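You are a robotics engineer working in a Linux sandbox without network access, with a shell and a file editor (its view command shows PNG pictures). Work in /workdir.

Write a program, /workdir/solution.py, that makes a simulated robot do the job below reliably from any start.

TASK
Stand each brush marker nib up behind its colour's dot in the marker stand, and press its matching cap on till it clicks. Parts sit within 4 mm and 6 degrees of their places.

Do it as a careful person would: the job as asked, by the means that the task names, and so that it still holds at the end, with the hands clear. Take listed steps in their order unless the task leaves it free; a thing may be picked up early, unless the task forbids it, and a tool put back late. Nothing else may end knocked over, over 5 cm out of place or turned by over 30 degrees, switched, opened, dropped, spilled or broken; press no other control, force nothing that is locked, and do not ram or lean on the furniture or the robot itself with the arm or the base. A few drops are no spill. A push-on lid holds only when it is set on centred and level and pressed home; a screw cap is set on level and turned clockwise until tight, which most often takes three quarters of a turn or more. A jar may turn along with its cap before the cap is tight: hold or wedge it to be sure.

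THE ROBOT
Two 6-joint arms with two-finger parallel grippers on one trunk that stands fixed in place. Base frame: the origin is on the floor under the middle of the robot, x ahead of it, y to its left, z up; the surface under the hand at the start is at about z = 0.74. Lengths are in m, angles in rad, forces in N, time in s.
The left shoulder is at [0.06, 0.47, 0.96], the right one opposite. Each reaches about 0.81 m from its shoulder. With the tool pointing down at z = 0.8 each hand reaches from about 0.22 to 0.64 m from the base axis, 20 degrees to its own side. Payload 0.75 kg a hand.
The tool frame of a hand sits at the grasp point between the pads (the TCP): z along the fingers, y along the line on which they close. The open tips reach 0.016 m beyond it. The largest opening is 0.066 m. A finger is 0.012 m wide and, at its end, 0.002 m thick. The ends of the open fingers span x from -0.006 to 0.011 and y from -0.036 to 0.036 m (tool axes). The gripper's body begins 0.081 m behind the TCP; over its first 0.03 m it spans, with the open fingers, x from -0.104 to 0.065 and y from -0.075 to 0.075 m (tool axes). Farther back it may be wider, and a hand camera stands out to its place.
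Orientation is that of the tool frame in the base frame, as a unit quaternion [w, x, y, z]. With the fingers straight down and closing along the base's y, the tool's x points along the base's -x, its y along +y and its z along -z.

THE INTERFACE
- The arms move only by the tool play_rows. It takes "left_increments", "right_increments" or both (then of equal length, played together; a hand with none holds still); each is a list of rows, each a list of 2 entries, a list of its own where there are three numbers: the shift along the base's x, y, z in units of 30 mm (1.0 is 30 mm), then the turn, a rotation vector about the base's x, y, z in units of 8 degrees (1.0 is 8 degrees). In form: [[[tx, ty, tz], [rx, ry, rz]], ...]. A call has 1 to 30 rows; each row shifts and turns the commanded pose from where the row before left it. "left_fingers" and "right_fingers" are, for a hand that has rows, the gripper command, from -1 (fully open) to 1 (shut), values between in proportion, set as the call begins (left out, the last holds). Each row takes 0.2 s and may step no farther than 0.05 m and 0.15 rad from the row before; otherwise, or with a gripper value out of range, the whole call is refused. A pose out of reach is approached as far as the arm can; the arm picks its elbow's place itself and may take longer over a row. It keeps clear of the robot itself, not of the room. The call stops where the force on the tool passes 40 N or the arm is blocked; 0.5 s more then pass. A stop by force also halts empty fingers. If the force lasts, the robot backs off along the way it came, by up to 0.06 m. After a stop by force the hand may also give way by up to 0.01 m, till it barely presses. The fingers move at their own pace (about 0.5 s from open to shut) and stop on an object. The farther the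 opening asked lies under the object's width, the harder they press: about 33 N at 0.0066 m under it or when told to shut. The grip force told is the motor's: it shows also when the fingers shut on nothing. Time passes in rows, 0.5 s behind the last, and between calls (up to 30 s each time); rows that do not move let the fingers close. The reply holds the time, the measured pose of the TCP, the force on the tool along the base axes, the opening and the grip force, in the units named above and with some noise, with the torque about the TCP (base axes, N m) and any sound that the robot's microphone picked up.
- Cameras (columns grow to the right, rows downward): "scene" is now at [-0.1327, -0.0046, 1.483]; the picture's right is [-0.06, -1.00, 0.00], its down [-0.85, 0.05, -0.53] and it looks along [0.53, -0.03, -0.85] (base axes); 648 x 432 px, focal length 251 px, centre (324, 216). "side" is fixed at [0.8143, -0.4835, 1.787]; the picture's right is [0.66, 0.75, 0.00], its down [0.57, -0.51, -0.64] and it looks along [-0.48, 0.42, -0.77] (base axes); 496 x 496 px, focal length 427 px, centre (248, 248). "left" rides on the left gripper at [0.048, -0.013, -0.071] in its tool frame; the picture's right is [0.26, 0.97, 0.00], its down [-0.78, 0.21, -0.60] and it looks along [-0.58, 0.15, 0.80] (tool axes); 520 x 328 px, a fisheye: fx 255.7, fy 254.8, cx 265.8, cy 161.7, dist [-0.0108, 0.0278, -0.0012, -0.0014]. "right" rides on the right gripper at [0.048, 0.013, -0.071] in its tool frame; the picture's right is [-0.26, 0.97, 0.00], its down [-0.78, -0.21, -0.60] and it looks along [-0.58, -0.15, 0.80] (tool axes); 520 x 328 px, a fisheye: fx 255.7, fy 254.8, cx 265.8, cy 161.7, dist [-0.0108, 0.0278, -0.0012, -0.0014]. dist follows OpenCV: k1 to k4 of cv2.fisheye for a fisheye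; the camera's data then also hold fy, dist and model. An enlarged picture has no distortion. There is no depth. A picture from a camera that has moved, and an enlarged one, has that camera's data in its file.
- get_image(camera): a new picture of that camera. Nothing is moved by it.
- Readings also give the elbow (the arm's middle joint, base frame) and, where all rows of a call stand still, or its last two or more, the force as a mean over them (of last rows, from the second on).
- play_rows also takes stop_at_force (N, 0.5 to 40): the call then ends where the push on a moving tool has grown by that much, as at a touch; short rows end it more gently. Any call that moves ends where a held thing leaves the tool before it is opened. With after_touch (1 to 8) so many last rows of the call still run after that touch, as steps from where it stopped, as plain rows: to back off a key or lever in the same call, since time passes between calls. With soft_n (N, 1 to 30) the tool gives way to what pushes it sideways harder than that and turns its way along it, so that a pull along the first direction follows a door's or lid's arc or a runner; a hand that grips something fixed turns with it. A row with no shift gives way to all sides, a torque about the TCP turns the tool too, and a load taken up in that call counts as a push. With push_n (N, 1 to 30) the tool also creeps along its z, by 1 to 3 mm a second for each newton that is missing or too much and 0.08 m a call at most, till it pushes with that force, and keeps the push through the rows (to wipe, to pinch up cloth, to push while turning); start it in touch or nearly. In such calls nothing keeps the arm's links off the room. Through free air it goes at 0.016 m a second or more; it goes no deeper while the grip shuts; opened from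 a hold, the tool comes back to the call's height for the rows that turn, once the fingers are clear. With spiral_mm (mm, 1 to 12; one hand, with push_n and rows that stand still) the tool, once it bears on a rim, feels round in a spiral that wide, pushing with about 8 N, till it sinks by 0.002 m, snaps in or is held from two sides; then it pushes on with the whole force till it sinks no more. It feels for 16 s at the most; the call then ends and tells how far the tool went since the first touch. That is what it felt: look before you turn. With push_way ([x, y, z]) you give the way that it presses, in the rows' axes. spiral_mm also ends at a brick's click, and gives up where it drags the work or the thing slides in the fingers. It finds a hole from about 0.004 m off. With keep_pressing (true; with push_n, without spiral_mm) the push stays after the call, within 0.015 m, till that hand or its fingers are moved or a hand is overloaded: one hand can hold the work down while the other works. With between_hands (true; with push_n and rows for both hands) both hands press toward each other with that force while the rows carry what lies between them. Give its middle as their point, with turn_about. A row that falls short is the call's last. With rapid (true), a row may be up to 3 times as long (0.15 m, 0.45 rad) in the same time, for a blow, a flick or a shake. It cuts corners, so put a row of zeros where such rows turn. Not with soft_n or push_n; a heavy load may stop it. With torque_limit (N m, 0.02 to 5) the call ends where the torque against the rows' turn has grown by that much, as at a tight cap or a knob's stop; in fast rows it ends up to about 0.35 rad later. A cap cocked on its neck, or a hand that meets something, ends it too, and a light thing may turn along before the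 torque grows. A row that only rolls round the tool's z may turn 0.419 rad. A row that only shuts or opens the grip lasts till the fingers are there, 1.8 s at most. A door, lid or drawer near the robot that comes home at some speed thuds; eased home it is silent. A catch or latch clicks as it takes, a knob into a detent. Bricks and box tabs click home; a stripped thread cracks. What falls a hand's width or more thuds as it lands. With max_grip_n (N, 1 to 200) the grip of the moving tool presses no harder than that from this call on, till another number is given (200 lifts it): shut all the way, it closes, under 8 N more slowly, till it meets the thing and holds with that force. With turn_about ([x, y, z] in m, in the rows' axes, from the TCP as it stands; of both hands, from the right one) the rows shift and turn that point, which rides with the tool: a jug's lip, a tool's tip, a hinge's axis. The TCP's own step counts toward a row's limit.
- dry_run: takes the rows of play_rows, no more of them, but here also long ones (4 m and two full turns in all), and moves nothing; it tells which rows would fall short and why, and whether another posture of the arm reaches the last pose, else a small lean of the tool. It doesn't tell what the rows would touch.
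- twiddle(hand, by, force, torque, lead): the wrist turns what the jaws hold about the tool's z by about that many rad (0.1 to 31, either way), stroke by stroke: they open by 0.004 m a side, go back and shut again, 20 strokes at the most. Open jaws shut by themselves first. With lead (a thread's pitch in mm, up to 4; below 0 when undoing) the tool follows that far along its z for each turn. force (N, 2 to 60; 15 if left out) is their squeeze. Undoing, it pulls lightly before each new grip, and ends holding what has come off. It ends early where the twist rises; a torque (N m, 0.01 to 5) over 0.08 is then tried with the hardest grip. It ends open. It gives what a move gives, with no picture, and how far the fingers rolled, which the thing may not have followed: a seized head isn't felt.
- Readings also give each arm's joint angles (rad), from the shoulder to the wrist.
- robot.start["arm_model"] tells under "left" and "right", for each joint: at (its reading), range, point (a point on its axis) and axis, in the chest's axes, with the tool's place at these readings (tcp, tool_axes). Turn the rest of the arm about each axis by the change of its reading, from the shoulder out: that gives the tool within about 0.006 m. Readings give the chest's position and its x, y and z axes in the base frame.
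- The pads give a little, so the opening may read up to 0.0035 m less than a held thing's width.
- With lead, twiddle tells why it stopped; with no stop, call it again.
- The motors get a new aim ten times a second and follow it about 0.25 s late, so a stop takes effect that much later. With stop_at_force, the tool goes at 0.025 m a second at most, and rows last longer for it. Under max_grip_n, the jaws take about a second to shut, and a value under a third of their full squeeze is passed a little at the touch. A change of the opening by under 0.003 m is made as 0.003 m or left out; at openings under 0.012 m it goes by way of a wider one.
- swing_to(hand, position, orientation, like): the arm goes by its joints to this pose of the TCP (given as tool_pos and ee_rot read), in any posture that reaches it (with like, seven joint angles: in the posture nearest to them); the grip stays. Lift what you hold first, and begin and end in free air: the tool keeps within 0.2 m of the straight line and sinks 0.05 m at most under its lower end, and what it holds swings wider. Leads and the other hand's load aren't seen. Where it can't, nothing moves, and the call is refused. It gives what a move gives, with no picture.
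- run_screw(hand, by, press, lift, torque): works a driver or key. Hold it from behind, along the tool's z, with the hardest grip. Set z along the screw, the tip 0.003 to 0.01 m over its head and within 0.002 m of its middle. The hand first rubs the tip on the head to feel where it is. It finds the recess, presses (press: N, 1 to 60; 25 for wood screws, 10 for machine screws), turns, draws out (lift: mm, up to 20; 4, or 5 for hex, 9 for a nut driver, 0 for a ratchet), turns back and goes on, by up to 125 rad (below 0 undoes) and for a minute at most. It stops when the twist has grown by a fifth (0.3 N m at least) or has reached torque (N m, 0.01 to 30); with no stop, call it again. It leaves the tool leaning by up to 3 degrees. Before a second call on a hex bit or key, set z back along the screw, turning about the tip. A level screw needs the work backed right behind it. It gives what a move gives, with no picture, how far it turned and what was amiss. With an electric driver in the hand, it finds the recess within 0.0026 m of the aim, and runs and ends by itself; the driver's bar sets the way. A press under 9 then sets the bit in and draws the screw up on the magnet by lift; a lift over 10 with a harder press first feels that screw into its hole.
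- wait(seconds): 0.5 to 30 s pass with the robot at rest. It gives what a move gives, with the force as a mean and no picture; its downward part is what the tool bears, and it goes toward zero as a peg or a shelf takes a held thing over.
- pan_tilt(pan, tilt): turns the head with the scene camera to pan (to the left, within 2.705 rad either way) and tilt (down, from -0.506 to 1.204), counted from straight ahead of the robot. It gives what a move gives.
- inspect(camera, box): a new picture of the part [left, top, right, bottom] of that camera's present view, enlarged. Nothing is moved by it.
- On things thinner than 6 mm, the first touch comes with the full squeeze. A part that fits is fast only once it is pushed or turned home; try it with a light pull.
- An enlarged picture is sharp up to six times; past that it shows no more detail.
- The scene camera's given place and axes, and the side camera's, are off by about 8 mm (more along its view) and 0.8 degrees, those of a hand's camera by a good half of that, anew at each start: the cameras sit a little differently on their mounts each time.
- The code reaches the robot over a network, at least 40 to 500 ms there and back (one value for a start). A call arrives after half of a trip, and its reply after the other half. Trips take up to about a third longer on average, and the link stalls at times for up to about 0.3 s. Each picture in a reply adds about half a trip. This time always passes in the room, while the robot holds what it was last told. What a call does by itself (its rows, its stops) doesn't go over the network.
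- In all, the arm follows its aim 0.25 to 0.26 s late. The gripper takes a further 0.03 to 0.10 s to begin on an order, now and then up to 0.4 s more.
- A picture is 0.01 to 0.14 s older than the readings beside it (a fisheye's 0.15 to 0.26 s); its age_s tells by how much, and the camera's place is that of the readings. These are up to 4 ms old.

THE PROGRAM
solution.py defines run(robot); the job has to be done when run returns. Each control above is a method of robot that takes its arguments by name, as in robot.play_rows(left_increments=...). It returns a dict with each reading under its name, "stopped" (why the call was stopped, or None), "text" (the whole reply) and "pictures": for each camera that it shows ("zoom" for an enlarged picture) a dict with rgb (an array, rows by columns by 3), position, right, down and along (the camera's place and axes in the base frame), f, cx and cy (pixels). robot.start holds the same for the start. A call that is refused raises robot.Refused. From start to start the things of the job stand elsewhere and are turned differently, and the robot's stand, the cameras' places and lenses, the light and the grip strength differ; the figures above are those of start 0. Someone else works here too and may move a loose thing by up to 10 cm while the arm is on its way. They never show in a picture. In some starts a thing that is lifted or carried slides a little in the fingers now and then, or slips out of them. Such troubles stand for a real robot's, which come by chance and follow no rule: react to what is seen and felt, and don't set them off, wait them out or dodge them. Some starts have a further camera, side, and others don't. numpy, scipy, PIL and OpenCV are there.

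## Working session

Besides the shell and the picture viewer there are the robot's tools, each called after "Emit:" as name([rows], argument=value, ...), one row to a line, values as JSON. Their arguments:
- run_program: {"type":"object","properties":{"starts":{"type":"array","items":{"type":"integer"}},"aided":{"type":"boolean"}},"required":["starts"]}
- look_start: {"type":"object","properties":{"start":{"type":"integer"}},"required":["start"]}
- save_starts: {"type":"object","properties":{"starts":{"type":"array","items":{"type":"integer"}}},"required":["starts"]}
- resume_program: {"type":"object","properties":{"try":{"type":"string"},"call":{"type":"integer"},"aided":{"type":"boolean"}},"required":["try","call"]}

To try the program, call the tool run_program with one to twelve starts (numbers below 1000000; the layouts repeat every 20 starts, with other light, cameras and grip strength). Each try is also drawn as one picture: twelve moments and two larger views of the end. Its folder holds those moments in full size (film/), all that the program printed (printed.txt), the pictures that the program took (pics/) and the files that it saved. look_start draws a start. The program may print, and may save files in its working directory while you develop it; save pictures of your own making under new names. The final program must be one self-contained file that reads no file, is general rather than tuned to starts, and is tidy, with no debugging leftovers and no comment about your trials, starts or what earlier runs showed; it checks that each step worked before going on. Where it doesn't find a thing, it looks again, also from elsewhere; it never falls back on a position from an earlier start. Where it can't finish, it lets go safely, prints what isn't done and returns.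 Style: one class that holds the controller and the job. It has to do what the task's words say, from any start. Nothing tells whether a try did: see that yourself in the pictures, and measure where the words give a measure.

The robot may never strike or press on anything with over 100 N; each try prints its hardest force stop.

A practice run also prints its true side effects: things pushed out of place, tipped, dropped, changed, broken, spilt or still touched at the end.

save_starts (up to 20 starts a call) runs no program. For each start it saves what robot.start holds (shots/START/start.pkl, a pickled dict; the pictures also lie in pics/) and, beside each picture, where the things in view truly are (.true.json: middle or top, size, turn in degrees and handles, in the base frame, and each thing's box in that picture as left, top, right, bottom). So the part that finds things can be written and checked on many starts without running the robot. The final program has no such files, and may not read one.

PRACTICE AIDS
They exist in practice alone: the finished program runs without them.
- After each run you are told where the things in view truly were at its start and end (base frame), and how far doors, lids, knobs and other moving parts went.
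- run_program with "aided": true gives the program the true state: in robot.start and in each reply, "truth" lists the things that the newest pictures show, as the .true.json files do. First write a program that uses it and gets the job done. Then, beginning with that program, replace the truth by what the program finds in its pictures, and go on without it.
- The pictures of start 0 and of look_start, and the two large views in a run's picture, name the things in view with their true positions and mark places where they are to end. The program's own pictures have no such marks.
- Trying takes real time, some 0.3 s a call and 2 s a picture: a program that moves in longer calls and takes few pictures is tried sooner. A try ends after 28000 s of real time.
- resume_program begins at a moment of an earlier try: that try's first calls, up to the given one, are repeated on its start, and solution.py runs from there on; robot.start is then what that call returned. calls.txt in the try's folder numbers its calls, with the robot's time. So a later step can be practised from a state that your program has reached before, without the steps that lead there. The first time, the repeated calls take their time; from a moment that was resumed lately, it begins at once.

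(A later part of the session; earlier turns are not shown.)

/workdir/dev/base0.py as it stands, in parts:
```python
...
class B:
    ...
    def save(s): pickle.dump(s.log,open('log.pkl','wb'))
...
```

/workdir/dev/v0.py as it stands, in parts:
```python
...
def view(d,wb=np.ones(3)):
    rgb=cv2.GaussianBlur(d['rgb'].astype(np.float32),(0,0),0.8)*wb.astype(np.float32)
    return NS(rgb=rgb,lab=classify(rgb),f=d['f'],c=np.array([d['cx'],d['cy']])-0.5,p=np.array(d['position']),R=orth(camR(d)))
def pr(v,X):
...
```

View /tmp/a.png

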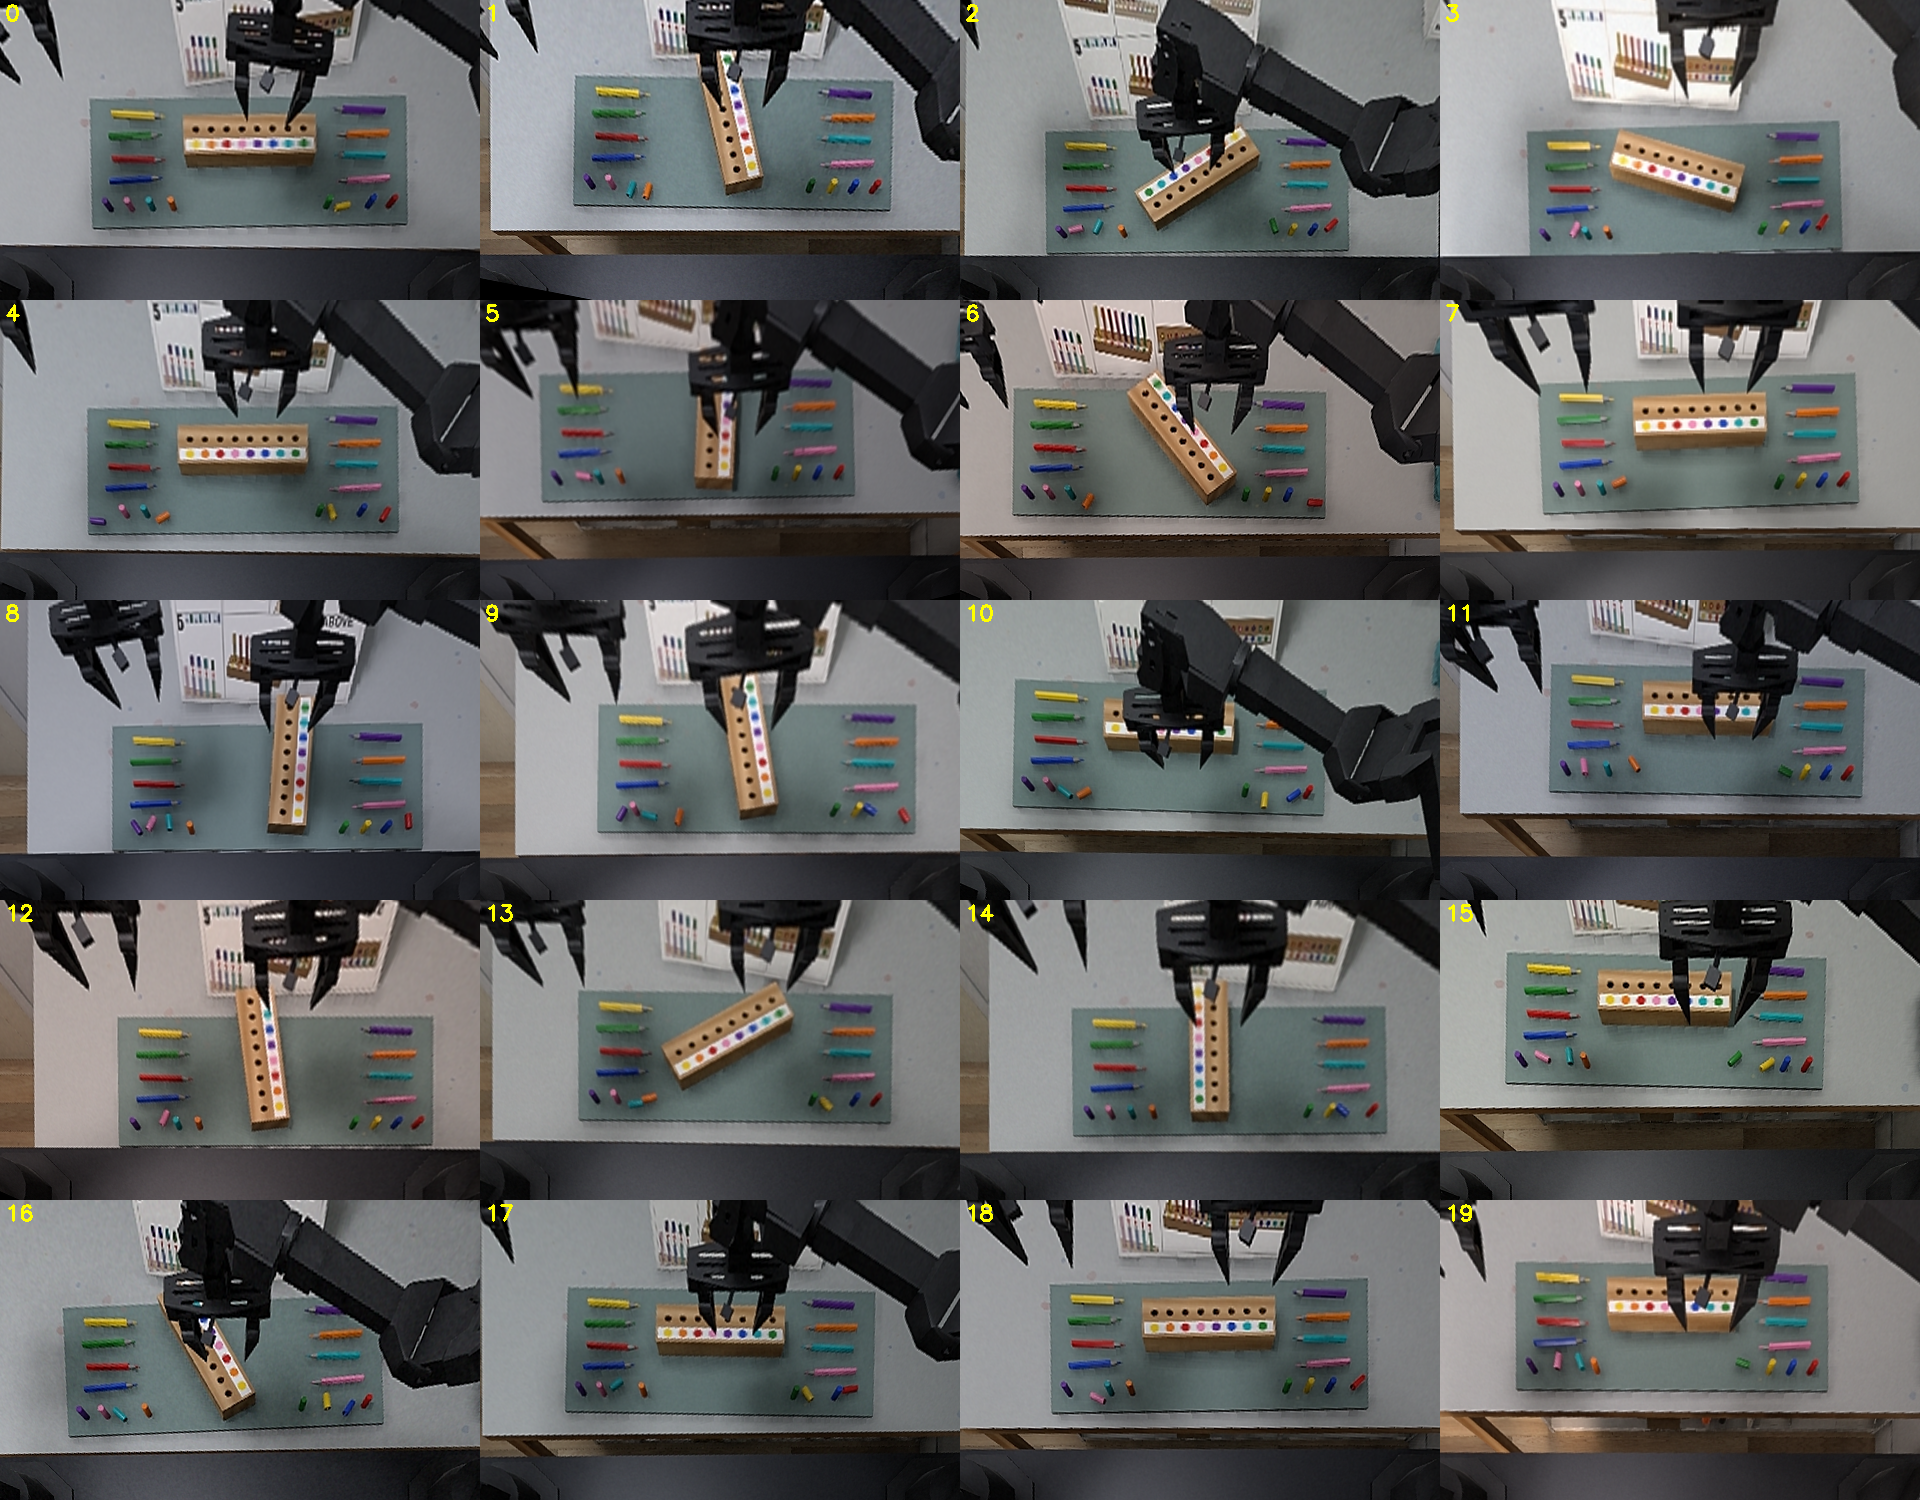

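```bash
cd /workdir; mkdir -p dev/p; cat > dev/p/10_geom.py <<'E'
"""Stand eight brush markers nib up in their stand and press their caps on."""
from types import SimpleNamespace as Record

import cv2
import numpy as np
from numpy.linalg import inv, norm
from scipy.optimize import least_squares
from scipy.spatial.transform import Rotation

# ---------------------------------------------------------------- poses (4 x 4 matrices)

X, Y, Z = np.eye(3)


def unit(v):
    return v / np.maximum(norm(v, axis=-1, keepdims=True), 1e-12)


def dot(a, b):
    return (a * b).sum(-1)


def pose(place=(0, 0, 0), axes=np.eye(3)):
    place = np.asarray(place, float)
    out = np.zeros(np.broadcast_shapes(place.shape[:-1], axes.shape[:-2]) + (4, 4))
    out[..., :3, :3], out[..., :3, 3], out[..., 3, 3] = axes, place, 1
    return out


def turned(vector):
    axes = Rotation.from_rotvec(vector.reshape(-1, 3).copy()).as_matrix()
    return pose(axes=axes.reshape(vector.shape + (3,)))


def spin(axis, angle):
    return turned(np.multiply.outer(angle, axis))


def slide(axis, length):
    return pose(np.multiply.outer(length, axis))


def twisted(twist):
    return pose(twist[..., :3]) @ turned(twist[..., 3:6])


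def twist_of(frame):
    return np.concatenate([origin(frame), Rotation.from_matrix(frame[..., :3, :3]).as_rotvec()], -1)


def origin(frame):
    return frame[..., :3, 3]


def axis_of(frame):
    return frame[..., :3, 2]


def placed(frame, points):
    """Points (n, 3) of a frame, or one point, in the frame's parent."""
    if np.ndim(points) == 1:
        return frame[..., :3, :3] @ points + origin(frame)
    return points @ np.swapaxes(frame[..., :3, :3], -1, -2) + origin(frame)[..., None, :]


def pointing(place, z, toward_x):
    """The frame with this z whose x lies nearest to a given direction."""
    z = unit(z)
    y = unit(np.cross(z, toward_x))
    return pose(place, np.stack(np.broadcast_arrays(np.cross(y, z), y, z), -1))


def grid(*values):
    return [v.ravel() for v in np.meshgrid(*values, indexing='ij')]


# ---------------------------------------------------------------- the arms

SIDE = {'left': 1, 'right': -1}
OTHER = {'left': 'right', 'right': 'left'}
UPPER_ARM, ELBOW_BEND, FOREARM, HAND = 0.30585, 0.19595, 0.3, 0.1997


def shoulder(hand):
    return np.array([0.06, 0.47 * SIDE[hand], 0.96])


def links(hand, q):
    """Frames of the elbow, the wrist and the tool."""
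    upper = pose(shoulder(hand)) @ spin(Z, q[..., 0]) @ spin(Y, q[..., 1] + ELBOW_BEND)
    elbow = upper @ slide(Z, UPPER_ARM) @ spin(Y, q[..., 2] - ELBOW_BEND)
    wrist = elbow @ slide(Z, FOREARM) @ spin(Z, q[..., 3]) @ spin(Y, q[..., 4])
    return elbow, wrist, wrist @ slide(Z, HAND) @ spin(Z, q[..., 5])


def forward(hand, q):
    return links(hand, q)[2]


def inverse(hand, tool):
    """Joint angles for tool poses; a pose out of reach gets a straight elbow."""
    wrist = origin(tool) - HAND * axis_of(tool) - shoulder(hand)
    cosine = (dot(wrist, wrist) - UPPER_ARM ** 2 - FOREARM ** 2) / (2 * UPPER_ARM * FOREARM)
    bend = np.arccos(np.clip(cosine, -1, 1))
    waist = np.arctan2(wrist[..., 1], wrist[..., 0])
    lean = (np.arctan2(norm(wrist[..., :2], axis=-1), wrist[..., 2])
            - np.arctan2(FOREARM * np.sin(bend), UPPER_ARM + FOREARM * np.cos(bend)))
    m = spin(Y, -lean - bend) @ spin(Z, -waist) @ tool
    return np.stack([waist, lean - ELBOW_BEND, bend + ELBOW_BEND,
                     np.arctan2(m[..., 1, 2], m[..., 0, 2]), np.arccos(np.clip(m[..., 2, 2], -1, 1)),
                     np.arctan2(m[..., 2, 1], -m[..., 2, 0])], -1)


def steps_between(a, b):
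    """Shift and turn from pose a to pose b, both in the base's axes."""
    return np.concatenate([origin(b) - origin(a), twist_of(b @ inv(a))[..., 3:]], -1)


def jacobian(hand, q, point=np.eye(4)):
    return steps_between(forward(hand, q) @ point, forward(hand, q + 1e-6 * np.eye(6)) @ point).T / 1e-6


E
cat > dev/p/20_vision.py <<'E'
# ---------------------------------------------------------------- pictures

COLOURS = ('yellow', 'orange', 'red', 'pink', 'purple', 'blue', 'teal', 'green')
WOOD, GREY, DARK = 8, 9, 10
# For each colour: its range of hue and its range of saturation.
PAINT = ((41, 70, .62, 1), (14, 36, .72, 1), (345, 372, .6, 1), (305, 348, .25, .62),
         (252, 295, .42, 1), (210, 248, .55, 1), (168, 200, .55, 1), (95, 150, .42, 1))


def classify(rgb):
    hue, saturation, value = cv2.split(cv2.cvtColor(rgb, cv2.COLOR_RGB2HSV))
    labels = np.full(hue.shape, GREY, np.uint8)
    labels[(hue > 10) & (hue < 50) & (saturation > 0.25)] = WOOD
    for colour, (first, last, low, high) in enumerate(PAINT):
        labels[((hue - first) % 360 < last - first) & (saturation > low) & (saturation <= high)] = colour
    labels[value < 22] = DARK
    return labels


def camera_frame(picture):
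    axes = np.column_stack([picture['right'], picture['down'], picture['along']])
    return pose(picture['position'], Rotation.from_matrix(axes).as_matrix())


def make_view(picture, frame, balance):
    rgb = cv2.GaussianBlur(np.asarray(picture['rgb'], np.float32), (0, 0), 0.8) * np.float32(balance)
    return Record(rgb=rgb, labels=classify(rgb), frame=frame, focal=picture['f'],
                  centre=np.array([picture['cx'], picture['cy']]) - 0.5)


def project(view, points):
    local = (points - origin(view.frame)) @ view.frame[:3, :3]
    return local[..., :2] / np.maximum(local[..., 2:], 1e-3) * view.focal + view.centre


def rays(view, pixels):
    flat = (pixels - view.centre) / view.focal
    return unit(np.concatenate([flat, np.ones_like(flat[..., :1])], -1) @ view.frame[:3, :3].T)


def on_level(view, pixels, height):
    eye, ray = origin(view.frame), rays(view, pixels)
    return eye + ray * (height - eye[2]) / np.minimum(ray[..., 2:], -1e-3)


def inside(view, pixels, margin=0):
    return ((pixels >= margin) & (pixels <= np.array(view.labels.shape[::-1]) - 1 - margin)).all(-1)


def sample(image, pixels):
    return cv2.remap(image, np.float32(pixels), None, cv2.INTER_LINEAR, borderMode=cv2.BORDER_REPLICATE)


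def find_edges(view, pixels, normals, reach, test):
    """Along each normal, the offset of the best edge whose two sides pass the test."""
    lines = pixels[:, None] + normals[:, None] * np.arange(-reach - 4, reach + 5)[:, None]
    rgb, seen = sample(view.rgb, lines), inside(view, lines)
    labels = classify(rgb)
    good = test(labels[:, 1:-7], labels[:, 7:-1], rgb[:, 1:-7], rgb[:, 7:-1]) & seen[:, 1:-7] & seen[:, 7:-1]
    score = norm(rgb[:, 5:-3] - rgb[:, 3:-5], axis=-1) * good / (1 + np.linspace(-1, 1, 2 * reach + 1) ** 2)
    best = score.argmax(1)
    ramp = rgb[np.arange(len(best))[:, None], best[:, None] + np.arange(1, 8)]
    rise = ramp[:, -1] - ramp[:, 0]
    fraction = 3.5 - dot((ramp - ramp[:, :1]).sum(1), rise) / np.maximum(dot(rise, rise), 1)
    return best - reach + fraction, (score.max(1) > 4) & (abs(fraction) < 1) & (norm(rise, axis=1) > 18)


def guess(frame, pivot, shift, turn, roll=0.0):
    """A pose with its doubt: shifts along and turns about a pivot's axes, and a roll about its own z."""
    spread = np.r_[shift * np.ones(3), turn * np.ones(3), roll]
    return Record(frame=frame, pivot=pivot, spread=spread)


def varied(prior, x):
    x = x * prior.spread
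    return prior.pivot @ twisted(x) @ (inv(prior.pivot) @ prior.frame) @ spin(Z, x[..., 6])


def solve(prior, x, marks, scale):
    """Robust least squares that lays model points on their marks; gives x and its covariance."""
    for _ in range(6):
        frames = varied(prior, x + 1e-4 * np.eye(8, 7, -1))
        errors = np.concatenate([np.zeros((8, 0))] + [
            dot(project(m.view, placed(frames, m.points)) - m.pixels, m.normals) / m.noise for m in marks], 1)
        slope = (errors[1:] - errors[0]) / 1e-4
        weighted = slope / (1 + (errors[0] / scale) ** 2)
        covariance = inv(weighted @ slope.T + np.eye(7))
        x = x - covariance @ (weighted @ errors[0] + x)
    return x, covariance, errors[0]


# ---------------------------------------------------------------- the stand

STAND = np.array([0.155, 0.045, 0.044])          # half length, half width, height
DOTS = np.array([[(i - 3.5) * 0.036, -0.024, 0.0002] for i in range(8)])
HOLES = DOTS * X + 0.012 * Y
HOLE_RIM, STRIP_EDGE, TOP_EDGE = 8, 9, 10


def stand_outline():
    """Edge points on the stand's top with their outward normals and kinds (0 to 7: the dots)."""
    ring = placed(spin(Z, np.arange(12) * np.pi / 6), X)
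    parts = [(DOTS[i] + 0.01 * ring, ring, i) for i in range(8)]
    parts += [(hole - 0.0018 * Z + 0.0076 * ring, ring, HOLE_RIM) for hole in HOLES]
    for middle, length, width, kind in ((DOTS.mean(0), 0.15, 0.0131, STRIP_EDGE), (0, *STAND[:2], TOP_EDGE)):
        for out, along, count in ((width * Y, length * X, 24), (length * X, width * Y, 6)):
            for sign in (-1, 1):
                line = middle + sign * out + np.linspace(-along, along, count + 2)[1:-1]
                parts.append((line, np.tile(sign * unit(out), (count, 1)), kind))
    return (np.concatenate([p[0] for p in parts]), np.concatenate([p[1] for p in parts]),
            np.concatenate([np.full(len(p[0]), p[2]) for p in parts]))


STAND_OUTLINE = stand_outline()


def stand_marks(view, stand, reach):
    points, outward, kinds = STAND_OUTLINE
    eye = placed(inv(stand), origin(view.frame)) - points
    pixels = project(view, placed(stand, points))
    along = project(view, placed(stand, points + 1e-3 * np.cross(Z, outward))) - pixels
    normals = unit(along[:, ::-1] * [-1, 1])
    facing = dot(eye, outward) / eye[:, 2]
    kind = kinds[:, None]

    def test(inner, outer, inner_rgb, outer_rgb):
        inner_light, outer_light = inner_rgb.max(-1), outer_rgb.max(-1)
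        return np.select(
            [kind == HOLE_RIM, kind == STRIP_EDGE, kind == TOP_EDGE],
            [(outer == WOOD) & (inner_light < 0.6 * outer_light) & (inner_rgb[..., 0] > inner_rgb[..., 2] + 2)
             & ((inner >= WOOD) | (inner == 1)),
             (inner == GREY) & (outer == WOOD) & (inner_rgb.min(-1) > 0.8 * outer_light),
             (inner == WOOD) & (outer == GREY) & (outer_light > 55)],
            (inner == kind) & (outer == GREY) & (outer_rgb.min(-1) > np.maximum(0.62 * inner_light, 80)))

    offsets, found = find_edges(view, pixels, normals, reach, test)
    found &= np.select([kinds == HOLE_RIM, kinds == TOP_EDGE], [facing < 0.6, facing < 0], True)
    return Record(view=view, points=points[found], pixels=(pixels + normals * offsets[:, None])[found],
                  normals=normals[found], noise=0.4)


def dot_blobs(view):
    """Colours and pixels of the round patches that lie on white."""
    found = []
    for colour in range(8):
        count, blobs, stats, middles = cv2.connectedComponentsWithStats(np.uint8(view.labels == colour))
        for i in range(1, count):
            left, top, width, height, area = stats[i]
            if area < 10 or not inside(view, np.array([[left, top], [left + width, top + height]]), 1).all():
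                continue
            window = np.s_[max(top - 4, 0):top + height + 4, max(left - 4, 0):left + width + 4]
            blob, rgb = np.uint8(blobs[window] == i), view.rgb[window]
            ring = cv2.dilate(blob, np.ones((7, 7))) > cv2.dilate(blob, np.ones((3, 3)))
            if (rgb[ring].min(-1) > 0.6 * rgb[blob > 0].max(-1).mean()).mean() > 0.4:
                found.append((colour, *middles[i]))
    found = np.array(found).reshape(-1, 3)
    return found[:, 0].astype(int), found[:, 1:]


def spot_stand(view, height):
    """The stand's rough pose from its row of dots, with these dots as marks."""
    colours, pixels = dot_blobs(view)
    places, best = on_level(view, pixels, height), []
    for a, b in zip(*np.nonzero(colours[:, None] < colours)):
        pitch = (places[b] - places[a]) / (colours[b] - colours[a])
        if 0.029 < norm(pitch) < 0.045:
            miss = norm(places - places[a] - np.outer(colours - colours[a], pitch), axis=1)
            agreed = np.nonzero(miss < 0.007)[0]
            if len(set(colours[agreed])) > len(set(colours[best])):
                best, frame = agreed, pointing(places[a], Z, pitch) @ pose(-DOTS[colours[a]])
    if len(set(colours[best])) < 3:
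        return None
    return Record(frame=frame, view=view, points=DOTS[colours[best]].repeat(2, 0), noise=1.0,
                  pixels=pixels[best].repeat(2, 0), normals=np.tile(np.eye(2), (len(best), 1)))


def fit_stand(view, prior, dots=None):
    """The stand's pose as this view shows it, or None where too little of it is seen."""
    x = solve(prior, np.zeros(7), [dots], 50)[0] if dots else np.zeros(7)
    for reach in (12, 7, 4, 3):
        x, covariance, errors = solve(prior, x, [stand_marks(view, varied(prior, x), reach)], reach / 2)
    if (abs(errors) < 2).sum() < 40 or np.median(abs(errors)) > 1.2:
        return None
    return Record(frame=varied(prior, x), covariance=(covariance * np.outer(prior.spread, prior.spread))[:6, :6])


E
cat > dev/lib.py <<'E'
import glob as _g, pickle, json, sys, time, glob
exec(compile(''.join(open(f).read() for f in sorted(_g.glob('/workdir/dev/p/*.py'))),'/tmp/sol_all.py','exec'))
open('/tmp/sol_all.py','w').write(''.join(open(f).read() for f in sorted(_g.glob('/workdir/dev/p/*.py'))))
from PIL import Image
np.set_printoptions(precision=4,suppress=True,linewidth=200)
def load(f):
    d=json.load(open(f[:-4]+'.json')); d={k:(np.array(v) if isinstance(v,list) else v) for k,v in d.items()}
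    d['rgb']=np.array(Image.open(f).convert('RGB')); return d
def sv(a,f='/tmp/a.png'): Image.fromarray(np.clip(a,0,255).astype(np.uint8)).save(f)
def tile(ims,cols,f='/tmp/a.png',scale=1):
    ims=[cv2.resize(np.float32(i),None,fx=scale,fy=scale,interpolation=cv2.INTER_AREA) for i in ims]
    h=max(i.shape[0] for i in ims); w=max(i.shape[1] for i in ims); W=np.zeros((h*((len(ims)+cols-1)//cols),w*min(cols,len(ims)),3))
    for k,i in enumerate(ims): W[h*(k//cols):h*(k//cols)+i.shape[0],w*(k%cols):w*(k%cols)+i.shape[1]]=i if i.ndim==3 else i[...,None]
    sv(W,f)
def jq(h,d):
    q=np.delete(np.array(d[h+'_joint angles']),2)
    return q*np.array([-1,1,1,-1,1,-1]) if h=='left' else q
E
cat > /tmp/c1.py <<'E'
import sys; sys.path.insert(0,'/workdir/dev')
from lib import *
def calibrate(shots,mounts,stand):
    sp=np.r_[.03,.03,.008,.1,np.tile([.03,.015,.015,.08,.03,.06,.004,.004,.006,.008,.008,.008],2)]
    def unpack(x):
        x=x*sp
        return stand@pose(x[:3])@spin(Z,x[3]),{h:x[4+12*i:10+12*i] for i,h in enumerate(SIDE)},{h:mounts[h]@twisted(x[10+12*i:16+12*i]) for i,h in enumerate(SIDE)}
    D={}
    for h in SIDE:
        S=[s for s in shots if s.hand==h]; W=[]
        for s in S:
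            R=(forward(h,s.q)@mounts[h])[:3,:3]; J=np.kron(np.eye(2),R.T)@jacobian(h,s.q,mounts[h])
            W.append(inv(np.linalg.cholesky(J@J.T*6e-4**2+s.cov*2+np.diag([1e-4]*3+[3e-4]*3)**2)))
        D[h]=np.array([s.q for s in S]),np.array([s.seen for s in S]),np.array(W)
    def res(x):
        st,off,m=unpack(x)
        return np.concatenate([x]+[(W@twist_of(inv(forward(h,q+off[h])@m[h])@st@inv(seen))[...,None]).ravel() for h,(q,seen,W) in D.items()])
    s=least_squares(res,np.zeros(28)); s=least_squares(res,s.x,loss='soft_l1',f_scale=2)
    return unpack(s.x),s.fun[28:]
out={}
for n in (0,1,2,5,7,16):
    L=pickle.load(open(f'/workdir/runs/006_start{n}/log.pkl','rb')); shots=[]; mounts={}
    e=[e for e in L if e['tag']=='stand'][0]; p=e['pics']['zoom']; v=make_view(p,camera_frame(p),np.ones(3))
    d=spot_stand(v,0.79); stand=d.frame; tr=[t for t in e['truth'] if t['name']=='marker stand'][0]
    f0=fit_stand(v,guess(stand,v.frame,.012,.02),d); t=time.time(); miss=0
    for e in L:
        if e['tag']!='cal': continue
        h=e['cam']; p=e['pics']['zoom']; C=camera_frame(p)
        if h not in mounts: mounts[h]=inv(forward(h,jq(h,e['state'])))@C
        w=make_view(p,C,np.ones(3)); d=spot_stand(w,0.79); f=d and fit_stand(w,guess(stand,C,.02,.08),d)
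        if not f: miss+=1; continue
        shots.append(Record(hand=h,q=inverse(h,C@inv(mounts[h])),seen=inv(C)@f.frame,cov=f.covariance))
    (st,off,m),r=calibrate(shots,mounts,stand)
    print(n,'miss',miss,'t',round(time.time()-t,1),origin(st),tr['centre'],'rms',r.reshape(-1,6).std(0))
    out[n]=(st,off,m,st@inv(f0.frame)@v.frame)
    for k in (6,10):
        sub=[s for h in SIDE for s in [s for s in shots if s.hand==h][:k]]
        (st2,off2,m2),r=calibrate(sub,mounts,stand)
        E=np.array([steps_between(inv(st)@forward(s.hand,s.q+off[s.hand]),inv(st2)@forward(s.hand,s.q+off2[s.hand])) for s in shots])
        print('   ',k,origin(st2),np.sqrt((E**2).mean(0))*1e3)
    for h in SIDE: print('   ',h,off[h]*1e3,twist_of(inv(mounts[h])@m[h])*1e3)
pickle.dump(out,open('/tmp/cal2.pkl','wb'))
E
python3 /tmp/c1.py
```

```text
0 miss 1 t 3.4 [ 0.4724 -0.0154  0.7971] [0.467, -0.017, 0.77] rms [2.1411 2.8443 1.9295 1.565  1.9149 2.4495]
    6 [ 0.47   -0.0146  0.7979] [0.9744 0.8376 1.0426 2.0631 1.3674 1.1424]
    10 [ 0.4707 -0.015   0.7978] [0.5278 0.5806 0.5822 0.8626 0.9705 1.0275]
    left [ 12.6965  -9.889    0.1478 -34.0419  -9.0739 -66.4494] [ 1.3935  1.5266 -5.618   8.2854  2.5419  0.2013]
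    right [-39.5661 -11.1612  -4.7219 120.7765 -14.7416  35.7212] [ 0.9115  0.892   3.1013  0.271  -4.5066 -2.734 ]
1 miss 0 t 3.1 [ 0.5241 -0.0329  0.7936] [0.52, -0.031, 0.77] rms [1.276  1.3893 1.3105 1.4359 1.1543 1.0402]
    6 [ 0.5232 -0.0322  0.7947] [0.4251 0.2845 0.8354 0.9156 0.9465 1.053 ]
    10 [ 0.5238 -0.033   0.794 ] [0.18   0.1282 0.2223 0.688  0.2434 0.2207]
    left [ 18.1765 -11.3806   6.4107 -60.3797 -35.4871 -61.8483] [ 3.2373 -0.5114 -1.4729 -7.8684 -2.1212 -3.6175]
    right [-3.5906 -1.5306 -1.5886 -3.8607 -9.3404 11.6305] [-4.9254 -2.0835 10.7449  6.5869  1.4765  2.3301]
2 miss 0 t 3.2 [0.404  0.0079 0.7912] [0.403, 0.006, 0.77] rms [1.3043 1.3983 1.2494 1.482  0.9894 1.0721]
    6 [0.4041 0.0073 0.7915] [0.507  0.6814 0.8657 1.6973 0.9775 0.8038]
    10 [0.4044 0.0077 0.7911] [0.1853 0.7519 0.8438 1.7174 0.979  0.5952]
    left [-12.9917   8.9491  -5.4671  41.526   -0.3065  13.7527] [-2.9314 -1.4986  4.4048 12.2565  1.2313  1.8745]
    right [ 16.7206   7.7131 -13.5465 -40.6042   7.9746 -30.7985] [-3.2998 -1.2883  3.3023 -5.6556 -0.8869 -0.5726]
5 miss 0 t 3.2 [0.5397 0.0031 0.7927] [0.54, 0.004, 0.77] rms [1.4225 1.5781 1.0541 1.6358 1.085  1.3985]
    6 [0.5403 0.0019 0.7927] [1.3737 0.8102 0.7501 1.5096 1.3608 0.7682]
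    10 [0.5394 0.0037 0.7927] [0.2879 0.1902 0.3976 0.6957 0.9877 0.5197]
    left [-1.909   0.5367 -9.4696 -4.1481  3.9051 -0.6282] [-2.7689  2.485  -5.0156  3.1945 -4.6445 -2.7206]
    right [ 12.567    2.5046  -4.8742 -40.3896   6.5069  17.5768] [-1.9072  1.4008  1.039  -3.338  -9.0039 -5.2962]
7 miss 0 t 3.4 [ 0.5185 -0.0458  0.7936] [0.516, -0.046, 0.77] rms [1.1231 1.4429 0.6498 0.7551 1.0746 0.7255]
    6 [ 0.5187 -0.0466  0.7931] [0.3433 0.3949 0.4413 0.5888 0.8076 0.4486]
    10 [ 0.5187 -0.0465  0.7933] [0.178  0.3694 0.2363 0.7113 0.3832 0.2853]
    left [ 21.5742  -9.3326  10.6057 -49.4686  -9.5532 -21.7444] [ 2.2038  3.4587 -6.1613 -4.6976  1.2528 -0.0968]
    right [  6.2641  -1.0874  -2.4149 -12.2798 -16.5459  17.7879] [-1.8836  0.0189 -1.6148 -5.0906 -5.3738 -2.99  ]
16 miss 1 t 3.4 [0.4478 0.0757 0.7923] [0.453, 0.075, 0.77] rms [0.9367 0.9437 0.8605 1.31   0.7902 1.0753]
    6 [0.4478 0.0758 0.793 ] [0.1977 0.1547 0.3114 0.7627 0.3118 0.2413]
    10 [0.4477 0.0755 0.7927] [0.1668 0.1827 0.2332 0.5332 0.3098 0.3329]
    left [ -2.3579  -1.6958   2.1023   2.0634  18.9388 -13.5433] [ 1.947   0.8449  2.7592 -7.3506  6.545   3.8235]
    right [  6.7688  -4.4768   0.7417 -10.139   22.9281  37.975 ] [-2.7435  2.8389  3.0904  4.9356 -0.1566  1.3169]
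```

```bash
cd /workdir; cat > /tmp/c2.py <<'E'
import sys,os; sys.path.insert(0,'/workdir/dev')
from lib import *
if not os.path.exists('/tmp/shots.pkl'):
  A={}
  for n in (0,1,2,5,7,16):
    L=pickle.load(open(f'/workdir/runs/006_start{n}/log.pkl','rb')); shots=[]; mounts={}
    e=[e for e in L if e['tag']=='stand'][0]; p=e['pics']['zoom']; v=make_view(p,camera_frame(p),np.ones(3))
    d=spot_stand(v,0.79); stand=d.frame; tr=[t for t in e['truth'] if t['name']=='marker stand'][0]
    for e in L:
        if e['tag']!='cal': continue
        h=e['cam']; p=e['pics']['zoom']; C=camera_frame(p)
        if h not in mounts: mounts[h]=inv(forward(h,jq(h,e['state'])))@C
        w=make_view(p,C,np.ones(3)); d=spot_stand(w,0.79); f=d and fit_stand(w,guess(stand,C,.02,.08),d)
        if f: shots.append(Record(hand=h,q=inverse(h,C@inv(mounts[h])),qc=inverse(h,pose(*e['cmd'][h])),qr=jq(h,e['state']),seen=inv(C)@f.frame,cov=f.covariance))
    A[n]=shots,mounts,stand,tr
  pickle.dump(A,open('/tmp/shots.pkl','wb'))
A=pickle.load(open('/tmp/shots.pkl','rb'))
def fit(shots,mounts,stand,opt):
    per=np.r_[.03,.015,.015,.08,.03,.06,.004,.004,.006,.008,.008,.008,np.r_[[.003]*3,[.005]*3]*('base' in opt),np.r_[[.02]*6]*('sag' in opt),np.r_[[.003]*3]*('len' in opt),np.r_[[.003]*6]*('back' in opt),np.r_[[.01]*6]*('gain' in opt),np.r_[[.005]*12]*('ecc' in opt),.01*('f' in opt)]
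    sp=np.r_[.03,.03,.008,.1,per,per]; act=sp>0; D={}
    for h in SIDE:
        S=[s for s in shots if s.hand==h]; W=[]
        for s in S:
            R=(forward(h,s.q)@mounts[h])[:3,:3]; J=np.kron(np.eye(2),R.T)@jacobian(h,s.q,mounts[h])
            W.append(inv(np.linalg.cholesky(J@J.T*6e-4**2+s.cov*2+np.diag([1e-4]*3+[3e-4]*3)**2)))
        D[h]=np.array([s.q for s in S]),np.array([s.seen for s in S]),np.array(W),np.array([jacobian(h,s.q) for s in S]),np.array([jacobian(h,s.q,pose([-.01,0,-.1]))[2] for s in S]),np.array([np.sign(s.qc-s.q-np.mean([t.qc-t.q for t in S],0)) for s in S])
    def full(x): y=np.zeros(len(sp)); y[act]=x; return y*sp
    def res(x):
        y=full(x); st=stand@pose(y[:3])@spin(Z,y[3]); o=[x]
        for h,p in zip(SIDE,y[4:].reshape(2,-1)):
            q,seen,W,J,G,B=D[h]; d=p[:6]+G*p[18:24]+B*p[27:33]+q*p[33:39]+np.sin(q)*p[39:45]+np.cos(q)*p[45:51]
            if 'lin' in opt:
                T=forward(h,q); e=(J@d[...,None])[...,0]; T2=turned(e[:,3:])@T; T2[:,:3,3]=origin(T)+e[:,:3]; T=T2
            else:
                el,wr,T=links(h,q+d); T[:,:3,3]+=unit(origin(el)-shoulder(h))*p[24]+axis_of(el)*p[25]+axis_of(wr)*p[26]
            T=pose(shoulder(h))@twisted(p[12:18])@pose(-shoulder(h))@T
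            sn=seen.copy(); sn[:,2,3]*=1+p[51]
            o.append((W@twist_of(inv(T@mounts[h]@twisted(p[6:12]))@st@inv(sn))[...,None]).ravel())
        return np.concatenate(o)
    s=least_squares(res,np.zeros(act.sum())); y=full(s.x)
    return placed(stand,y[:3]),s.fun[act.sum():].std(),y[4:].reshape(2,-1)
if __name__=='__main__':
  for opt in ('','lin','base','sag','len','back','gain','ecc','f'):
    print('%6s'%opt,end='')
    for n,(shots,mounts,stand,tr) in A.items():
        p,r,y=fit(shots,mounts,stand,opt); print(' |%5.2f %5.1f%5.1f%5.1f'%(r,*((p-tr['centre']-[0,0,.022])*1e3)),end='')
    print()
E
python3 /tmp/c2.py
```

```text
       | 2.15   6.0  2.2  4.8 | 1.27   4.2 -2.0  1.7 | 1.27   0.9  1.9 -0.7 | 1.38  -0.3 -0.8  0.7 | 1.00   2.5  0.1  1.6 | 1.00  -5.1  0.8  0.2
   lin | 2.24   5.7  2.4  5.7 | 1.31   4.0 -1.8  1.7 | 1.28   0.9  1.9 -0.7 | 1.38  -0.3 -0.8  0.7 | 1.01   2.6 -0.0  1.7 | 0.99  -5.0  0.8  0.1
  base | 0.86   6.9  2.9  0.3 | 0.57   4.6 -3.2  0.4 | 0.54   0.9  0.8  0.9 | 0.56  -0.2 -1.5  1.3 | 0.49   2.5 -0.4 -0.2 | 0.50  -4.5  1.2  0.4
   sag | 2.06   5.6  2.0  4.5 | 1.19   4.1 -1.8  1.9 | 1.16   1.3  1.8 -0.5 | 1.24  -0.5 -0.2  0.3 | 0.89   2.4 -0.2  1.5 | 0.90  -5.2  0.6 -0.2
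   len | 1.55   3.0  2.8  4.3 | 1.02   2.9 -1.5  1.6 | 0.98   2.1  2.2 -0.5 | 1.32   0.3 -2.2  0.6 | 0.85   1.7  0.3  1.3 | 0.98  -4.7  0.9 -0.0
  back | 2.11   5.9  2.1  4.8 | 1.23   4.1 -1.8  1.8 | 1.23   0.9  1.8 -0.8 | 1.36  -0.3 -0.9  0.7 | 0.99   2.5  0.1  1.5 | 0.96  -5.1  0.7  0.0
  gain | 1.89   4.1  2.0  5.9 | 1.04   3.0 -1.8  3.0 | 1.07   2.1  2.2 -1.1 | 1.28   0.1 -0.8  0.0 | 0.86   1.9 -0.4  1.8 | 0.94  -5.1  0.4 -0.2
   ecc | 1.81   4.0  2.2  6.0 | 1.00   2.9 -1.6  3.0 | 1.02   2.2  2.1 -0.9 | 1.22  -0.2 -0.4  0.0 | 0.83   1.9 -0.5  1.9 | 0.91  -5.1  0.4 -0.3
     f | 2.14   6.0  2.1  4.8 | 1.26   4.2 -2.0  1.7 | 1.23   1.0  1.9 -0.7 | 1.38  -0.3 -0.8  0.7 | 1.00   2.5  0.1  1.6 | 1.00  -5.1  0.8  0.1
```

```bash
cd /workdir; cat > /tmp/c3.py <<'E'
from c2 import *
for opt in ('base lin','base sag','base len','base back','base gain','base f'):
    print('%10s'%opt,end='')
    for n,(shots,mounts,stand,tr) in A.items():
        p,r,y=fit(shots,mounts,stand,opt); print(' |%5.2f %5.1f%5.1f%5.1f'%(r,*((p-tr['centre']-[0,0,.022])*1e3)),end='')
    print()
np.set_printoptions(precision=1)
for n,(shots,mounts,stand,tr) in A.items():
    p,r,y=fit(shots,mounts,stand,'base sag'); e=(p-tr['centre']-[0,0,.022])
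    for k in y: print(n,k[:6]*1e3,(k[12:15]-e)*1e3,k[15:18]*1e3,k[19:23]*1e3)
E
cd /tmp; python3 c3.py
```

```text
  base lin | 0.97   6.9  3.4  0.9 | 0.58   4.7 -2.4  0.7 | 0.55   1.0  1.1  1.0 | 0.57  -0.1 -1.5  1.3 | 0.49   2.4 -1.5 -0.1 | 0.50  -4.6  1.2  0.4
  base sag | 0.85   7.0  3.0  0.3 | 0.57   4.7 -3.3  0.4 | 0.53   0.9  0.8  0.9 | 0.55  -0.2 -1.3  1.3 | 0.49   2.5 -0.3 -0.2 | 0.49  -4.6  1.3  0.4
  base len | 0.86   7.0  3.2  0.3 | 0.56   4.4 -3.0  0.4 | 0.53   1.0  0.6  0.8 | 0.54  -0.1 -2.1  1.3 | 0.48   2.4  0.0 -0.1 | 0.50  -4.5  1.1  0.4
 base back | 0.85   6.9  2.9  0.3 | 0.56   4.6 -3.2  0.4 | 0.52   0.9  0.9  0.9 | 0.55  -0.2 -1.5  1.3 | 0.48   2.5 -0.4 -0.2 | 0.49  -4.6  1.2  0.3
 base gain | 0.85   7.0  3.1  0.4 | 0.56   4.4 -3.0  0.8 | 0.51   0.8  0.7  1.2 | 0.54  -0.3 -1.9  1.5 | 0.48   2.7 -0.4 -0.4 | 0.49  -4.7  1.4  0.5
    base f | 0.86   6.9  2.9  0.3 | 0.57   4.6 -3.2  0.4 | 0.53   1.0  0.9  0.8 | 0.56  -0.2 -1.5  1.3 | 0.49   2.5 -0.4 -0.2 | 0.50  -4.6  1.2  0.3
0 [ 10.8   2.8  -8.7 -31.7 -11.1 -70.8] [-7.1  1.5 -0.8] [-3.1  0.7  0.3] [-0.5  1.7 -1.7 -5.8]
0 [-33.2   2.6 -17.4 115.9 -17.6  39.5] [-6.7 -7.5 -0.1] [ 3.8  4.1 -0.9] [ 2.8 -4.7 -3.9  0.1]
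1 [ 15.1   0.2  -4.6 -57.5 -36.  -61.8] [-4.6  5.5 -0.3] [-6.8  1.9  0.4] [ 1.2 -6.8 -9.2 -1.7]
1 [ -3.3   4.7  -5.2  -1.7 -10.3  13.1] [-4.7  1.1 -0.7] [-0.5 -4.4 -0.1] [ 0.8 -3.6  7.6  5.4]
2 [-11.7   4.8  -2.3  39.3  -0.6  15.7] [-1.  -3.5 -0.1] [ 3.8 -5.  -0.3] [ 1.  -3.4  5.4 10.4]
2 [ 11.5  -1.   -7.7 -40.5   9.3 -34.9] [-1.   1.9 -2.2] [0.4 1.6 0.3] [-0.6 -4.4 -3.6  0.7]
5 [ -1.1  -7.5 -11.3   0.9   5.5   1.5] [ 0.3  0.3 -2.4] [-3.5  9.9 -0. ] [-3.  -5.  -3.5  2.9]
5 [ 10.5  -0.5  -0.1 -38.6   6.8  18. ] [ 0.2  2.4 -0.8] [-3.6 -1.6  0.3] [ 0.1  7.5  0.4 -9. ]
7 [ 17.8   0.2   7.  -50.3 -11.3 -25. ] [-2.2  2.3 -0.1] [-2.5 -5.2  0.5] [-0.2 -0.3  5.7  7.3]
7 [  7.5   0.1  -4.  -12.3 -16.8  18.9] [-2.7 -1.6  0.2] [-1.4  2.   0.2] [ 0.9  3.2 -2.9 -1.2]
16 [ -0.3  -5.2   4.7   2.   19.6 -13.4] [ 4.7 -1.9 -1.4] [ 0.2  0.3 -0. ] [-1.8  3.7  1.8  2. ]
16 [  5.3  -7.7  -2.3 -13.6  22.7  35.3] [ 4.7 -0.7  0.3] [1.4 8.3 0.1] [  0.   -7.2 -10.1 -10.4]
```

```bash
cd /workdir; cat > /tmp/c4.py <<'E'
from c2 import *
def fit(shots,mounts,stand,opt):
    m6=np.r_[[.002]*3,[.005]*3]
    per=np.r_[.03,.012,.012,.08,.03,.06,.004,.004,.006,.008,.008,.008,.004,.004,.002,.005,.005,0,m6*('e' in opt),m6*('w' in opt),m6*('f' in opt),m6*('s' in opt),m6*('u' in opt)]
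    sp=np.r_[.03,.03,.008,.1,per,per]; act=sp>0; D={}
    for h in SIDE:
        S=[s for s in shots if s.hand==h]; W=[]
        for s in S:
            R=(forward(h,s.q)@mounts[h])[:3,:3]; J=np.kron(np.eye(2),R.T)@jacobian(h,s.q,mounts[h])
            W.append(inv(np.linalg.cholesky(J@J.T*4.5e-4**2+s.cov+np.diag([3e-5]*3+[1e-4]*3)**2)))
        D[h]=np.array([s.q for s in S]),np.array([s.seen for s in S]),np.array(W)
    def full(x): y=np.zeros(len(sp)); y[act]=x; return y*sp
    def tool(h,q,p):
        q=q+p[:6]
        return pose(shoulder(h))@twisted(p[12:18])@spin(Z,q[:,0])@twisted(p[36:42])@spin(Y,q[:,1]+ELBOW_BEND)@slide(Z,UPPER_ARM)@twisted(p[42:48])@spin(Y,q[:,2]-ELBOW_BEND)@slide(Z,FOREARM)@twisted(p[18:24])@spin(Z,q[:,3])@twisted(p[30:36])@spin(Y,q[:,4])@twisted(p[24:30])@slide(Z,HAND)@spin(Z,q[:,5])
    def res(x):
        y=full(x); st=stand@pose(y[:3])@spin(Z,y[3]); o=[x]
        for h,p in zip(SIDE,y[4:].reshape(2,-1)):
            q,seen,W=D[h]
            o.append((W@twist_of(inv(tool(h,q,p)@mounts[h]@twisted(p[6:12]))@st@inv(seen))[...,None]).ravel())
        return np.concatenate(o)
    s=least_squares(res,np.zeros(act.sum())); y=full(s.x); P=dict(zip(SIDE,y[4:].reshape(2,-1))); st=stand@pose(y[:3])@spin(Z,y[3])
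    return st,s.fun[act.sum():].reshape(-1,6),P,lambda h,q:inv(st)@tool(h,q,P[h])
if __name__=='__main__':
  for opt in ('','e','w','f','s','u','ewfsu'):
    print('%6s'%opt,*['%5.2f'%fit(*A[n][:3],opt)[1].std() for n in A])
  np.set_printoptions(precision=2)
  print(norm(fit(*A[0][:3],'')[1],axis=1)/6**.5)
  for n in A:
    shots=A[n][0]; F=fit(*A[n][:3],'')[3]
    for k in (8,14):
        G=fit([s for h in SIDE for s in [s for s in shots if s.hand==h][:k]],*A[n][1:3],'')[3]
        E=np.concatenate([steps_between(F(s.hand,s.q[None]),G(s.hand,s.q[None])) for s in shots]); print(n,k,np.sqrt((E**2).mean(0))*1e3,end='  ')
    print()
E
cd /tmp; python3 c4.py
```

```text
        1.25  0.83  0.77  0.81  0.71  0.72
     e  1.01  0.75  0.76  0.74  0.68  0.71
     w  1.17  0.79  0.76  0.81  0.69  0.71
     f  1.17  0.80  0.75  0.79  0.69  0.70
     s  1.10  0.78  0.75  0.76  0.68  0.72
     u  1.12  0.76  0.76  0.73  0.68  0.71
 ewfsu  0.79  0.69  0.72  0.67  0.64  0.68
[0.49 0.47 1.05 0.41 0.61 0.66 0.42 0.74 0.53 0.41 0.27 0.62 0.48 0.66 0.54 0.94 0.56 0.3  0.11 0.27 0.5  0.52 0.74 0.39 0.58 0.63 0.31 0.66 0.34 0.58 0.92 0.47 1.35 1.41 2.47 0.65 1.06 1.63 0.92
 1.15 2.01 1.97 2.44 1.17 1.57 0.63 1.36 0.91 1.09 1.4  1.43 0.86 4.69 2.85 0.86 1.56 0.4  1.04 1.87]
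0 8 [0.17 0.2  0.2  0.77 0.31 0.48]  0 14 [0.08 0.11 0.22 0.39 0.22 0.21]  
1 8 [0.12 0.16 0.37 0.48 0.26 0.22]  1 14 [0.07 0.09 0.12 0.21 0.18 0.1 ]  
2 8 [0.13 0.19 0.35 0.42 0.47 0.33]  2 14 [0.08 0.13 0.12 0.43 0.19 0.14]  
5 8 [0.14 0.14 0.19 0.48 0.48 0.15]  5 14 [0.12 0.08 0.2  0.23 0.2  0.07]  
7 8 [0.23 0.26 0.21 0.38 0.5  0.24]  7 14 [0.11 0.1  0.14 0.27 0.12 0.13]  
16 8 [0.08 0.05 0.17 0.47 0.29 0.3 ]  16 14 [0.06 0.06 0.08 0.41 0.26 0.27]  
```

```bash
cd /workdir; cat > /tmp/c5.py <<'E'
from c4 import *
xs=np.arange(-.13,.09,.002); ys=np.arange(-.1,.1001,.002); zs=np.arange(-.26,.03,.002)
G=np.stack(np.meshgrid(xs,ys,zs,indexing='ij'),-1).reshape(-1,3).astype(np.float32)
V={h:np.zeros(len(G)) for h in SIDE}; ims=[]
for n in A:
    shots,mounts,stand,tr=A[n]; st,r,P,F=fit(shots,mounts,stand,'')
    L=pickle.load(open(f'/workdir/runs/006_start{n}/log.pkl','rb'))
    e=[e for e in L if e['tag']=='stand'][0]; p=e['pics']['zoom']; v=make_view(p,camera_frame(p),np.ones(3))
    f0=fit_stand(v,guess(st,v.frame,.012,.02),spot_stand(v,.79)); cam=inv(f0.frame)@v.frame
    for e in L:
        if e['tag']=='cal': h=e['cam']
        if e['tag']=='grip':
            w=make_view(e['pics']['zoom'],inv(F(h,jq(h,e['state'])[None])[0])@cam,np.ones(3)); u=np.rint(project(w,G)).astype(int); ok=inside(w,u)
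            V[h][ok]+=(w.rgb.max(-1)>85)[u[ok,1],u[ok,0]]; ims.append((h,w))
pickle.dump((V,G,[(h,np.uint8(w.rgb),w.frame,w.focal,w.centre) for h,w in ims[::3]]),open('/tmp/carve.pkl','wb'))
T=[]
for h in SIDE:
    occ=(V[h]<2).reshape(len(xs),len(ys),len(zs))
    for ax,(a,b) in ((1,(xs,zs)),(0,(ys,zs)),(2,(xs,ys))):
        o=occ if ax<2 else occ[:,:,zs>-.16]
        m=o.sum(ax); im=cv2.resize(np.float32(np.where(m>0,200-m*4,255)),None,fx=4,fy=4,interpolation=0); im=np.dstack([im]*3)
        for k in np.arange(-.26,.11,.02):
            i=int((k-a[0])*2000+2); j=int((k-b[0])*2000+2)
            cv2.line(im,(0,i),(999,i),(255,150,150),1); cv2.line(im,(j,0),(j,999),(255,150,150),1)
            cv2.putText(im,'%d'%round(k*100),(0,i),0,.4,(0,0,255)); cv2.putText(im,'%d'%round(k*100),(j,10),0,.4,(0,0,255))
        T.append(im)
tile(T,3)
E
cd /tmp; python3 c5.py
```

```text
(no output)
```

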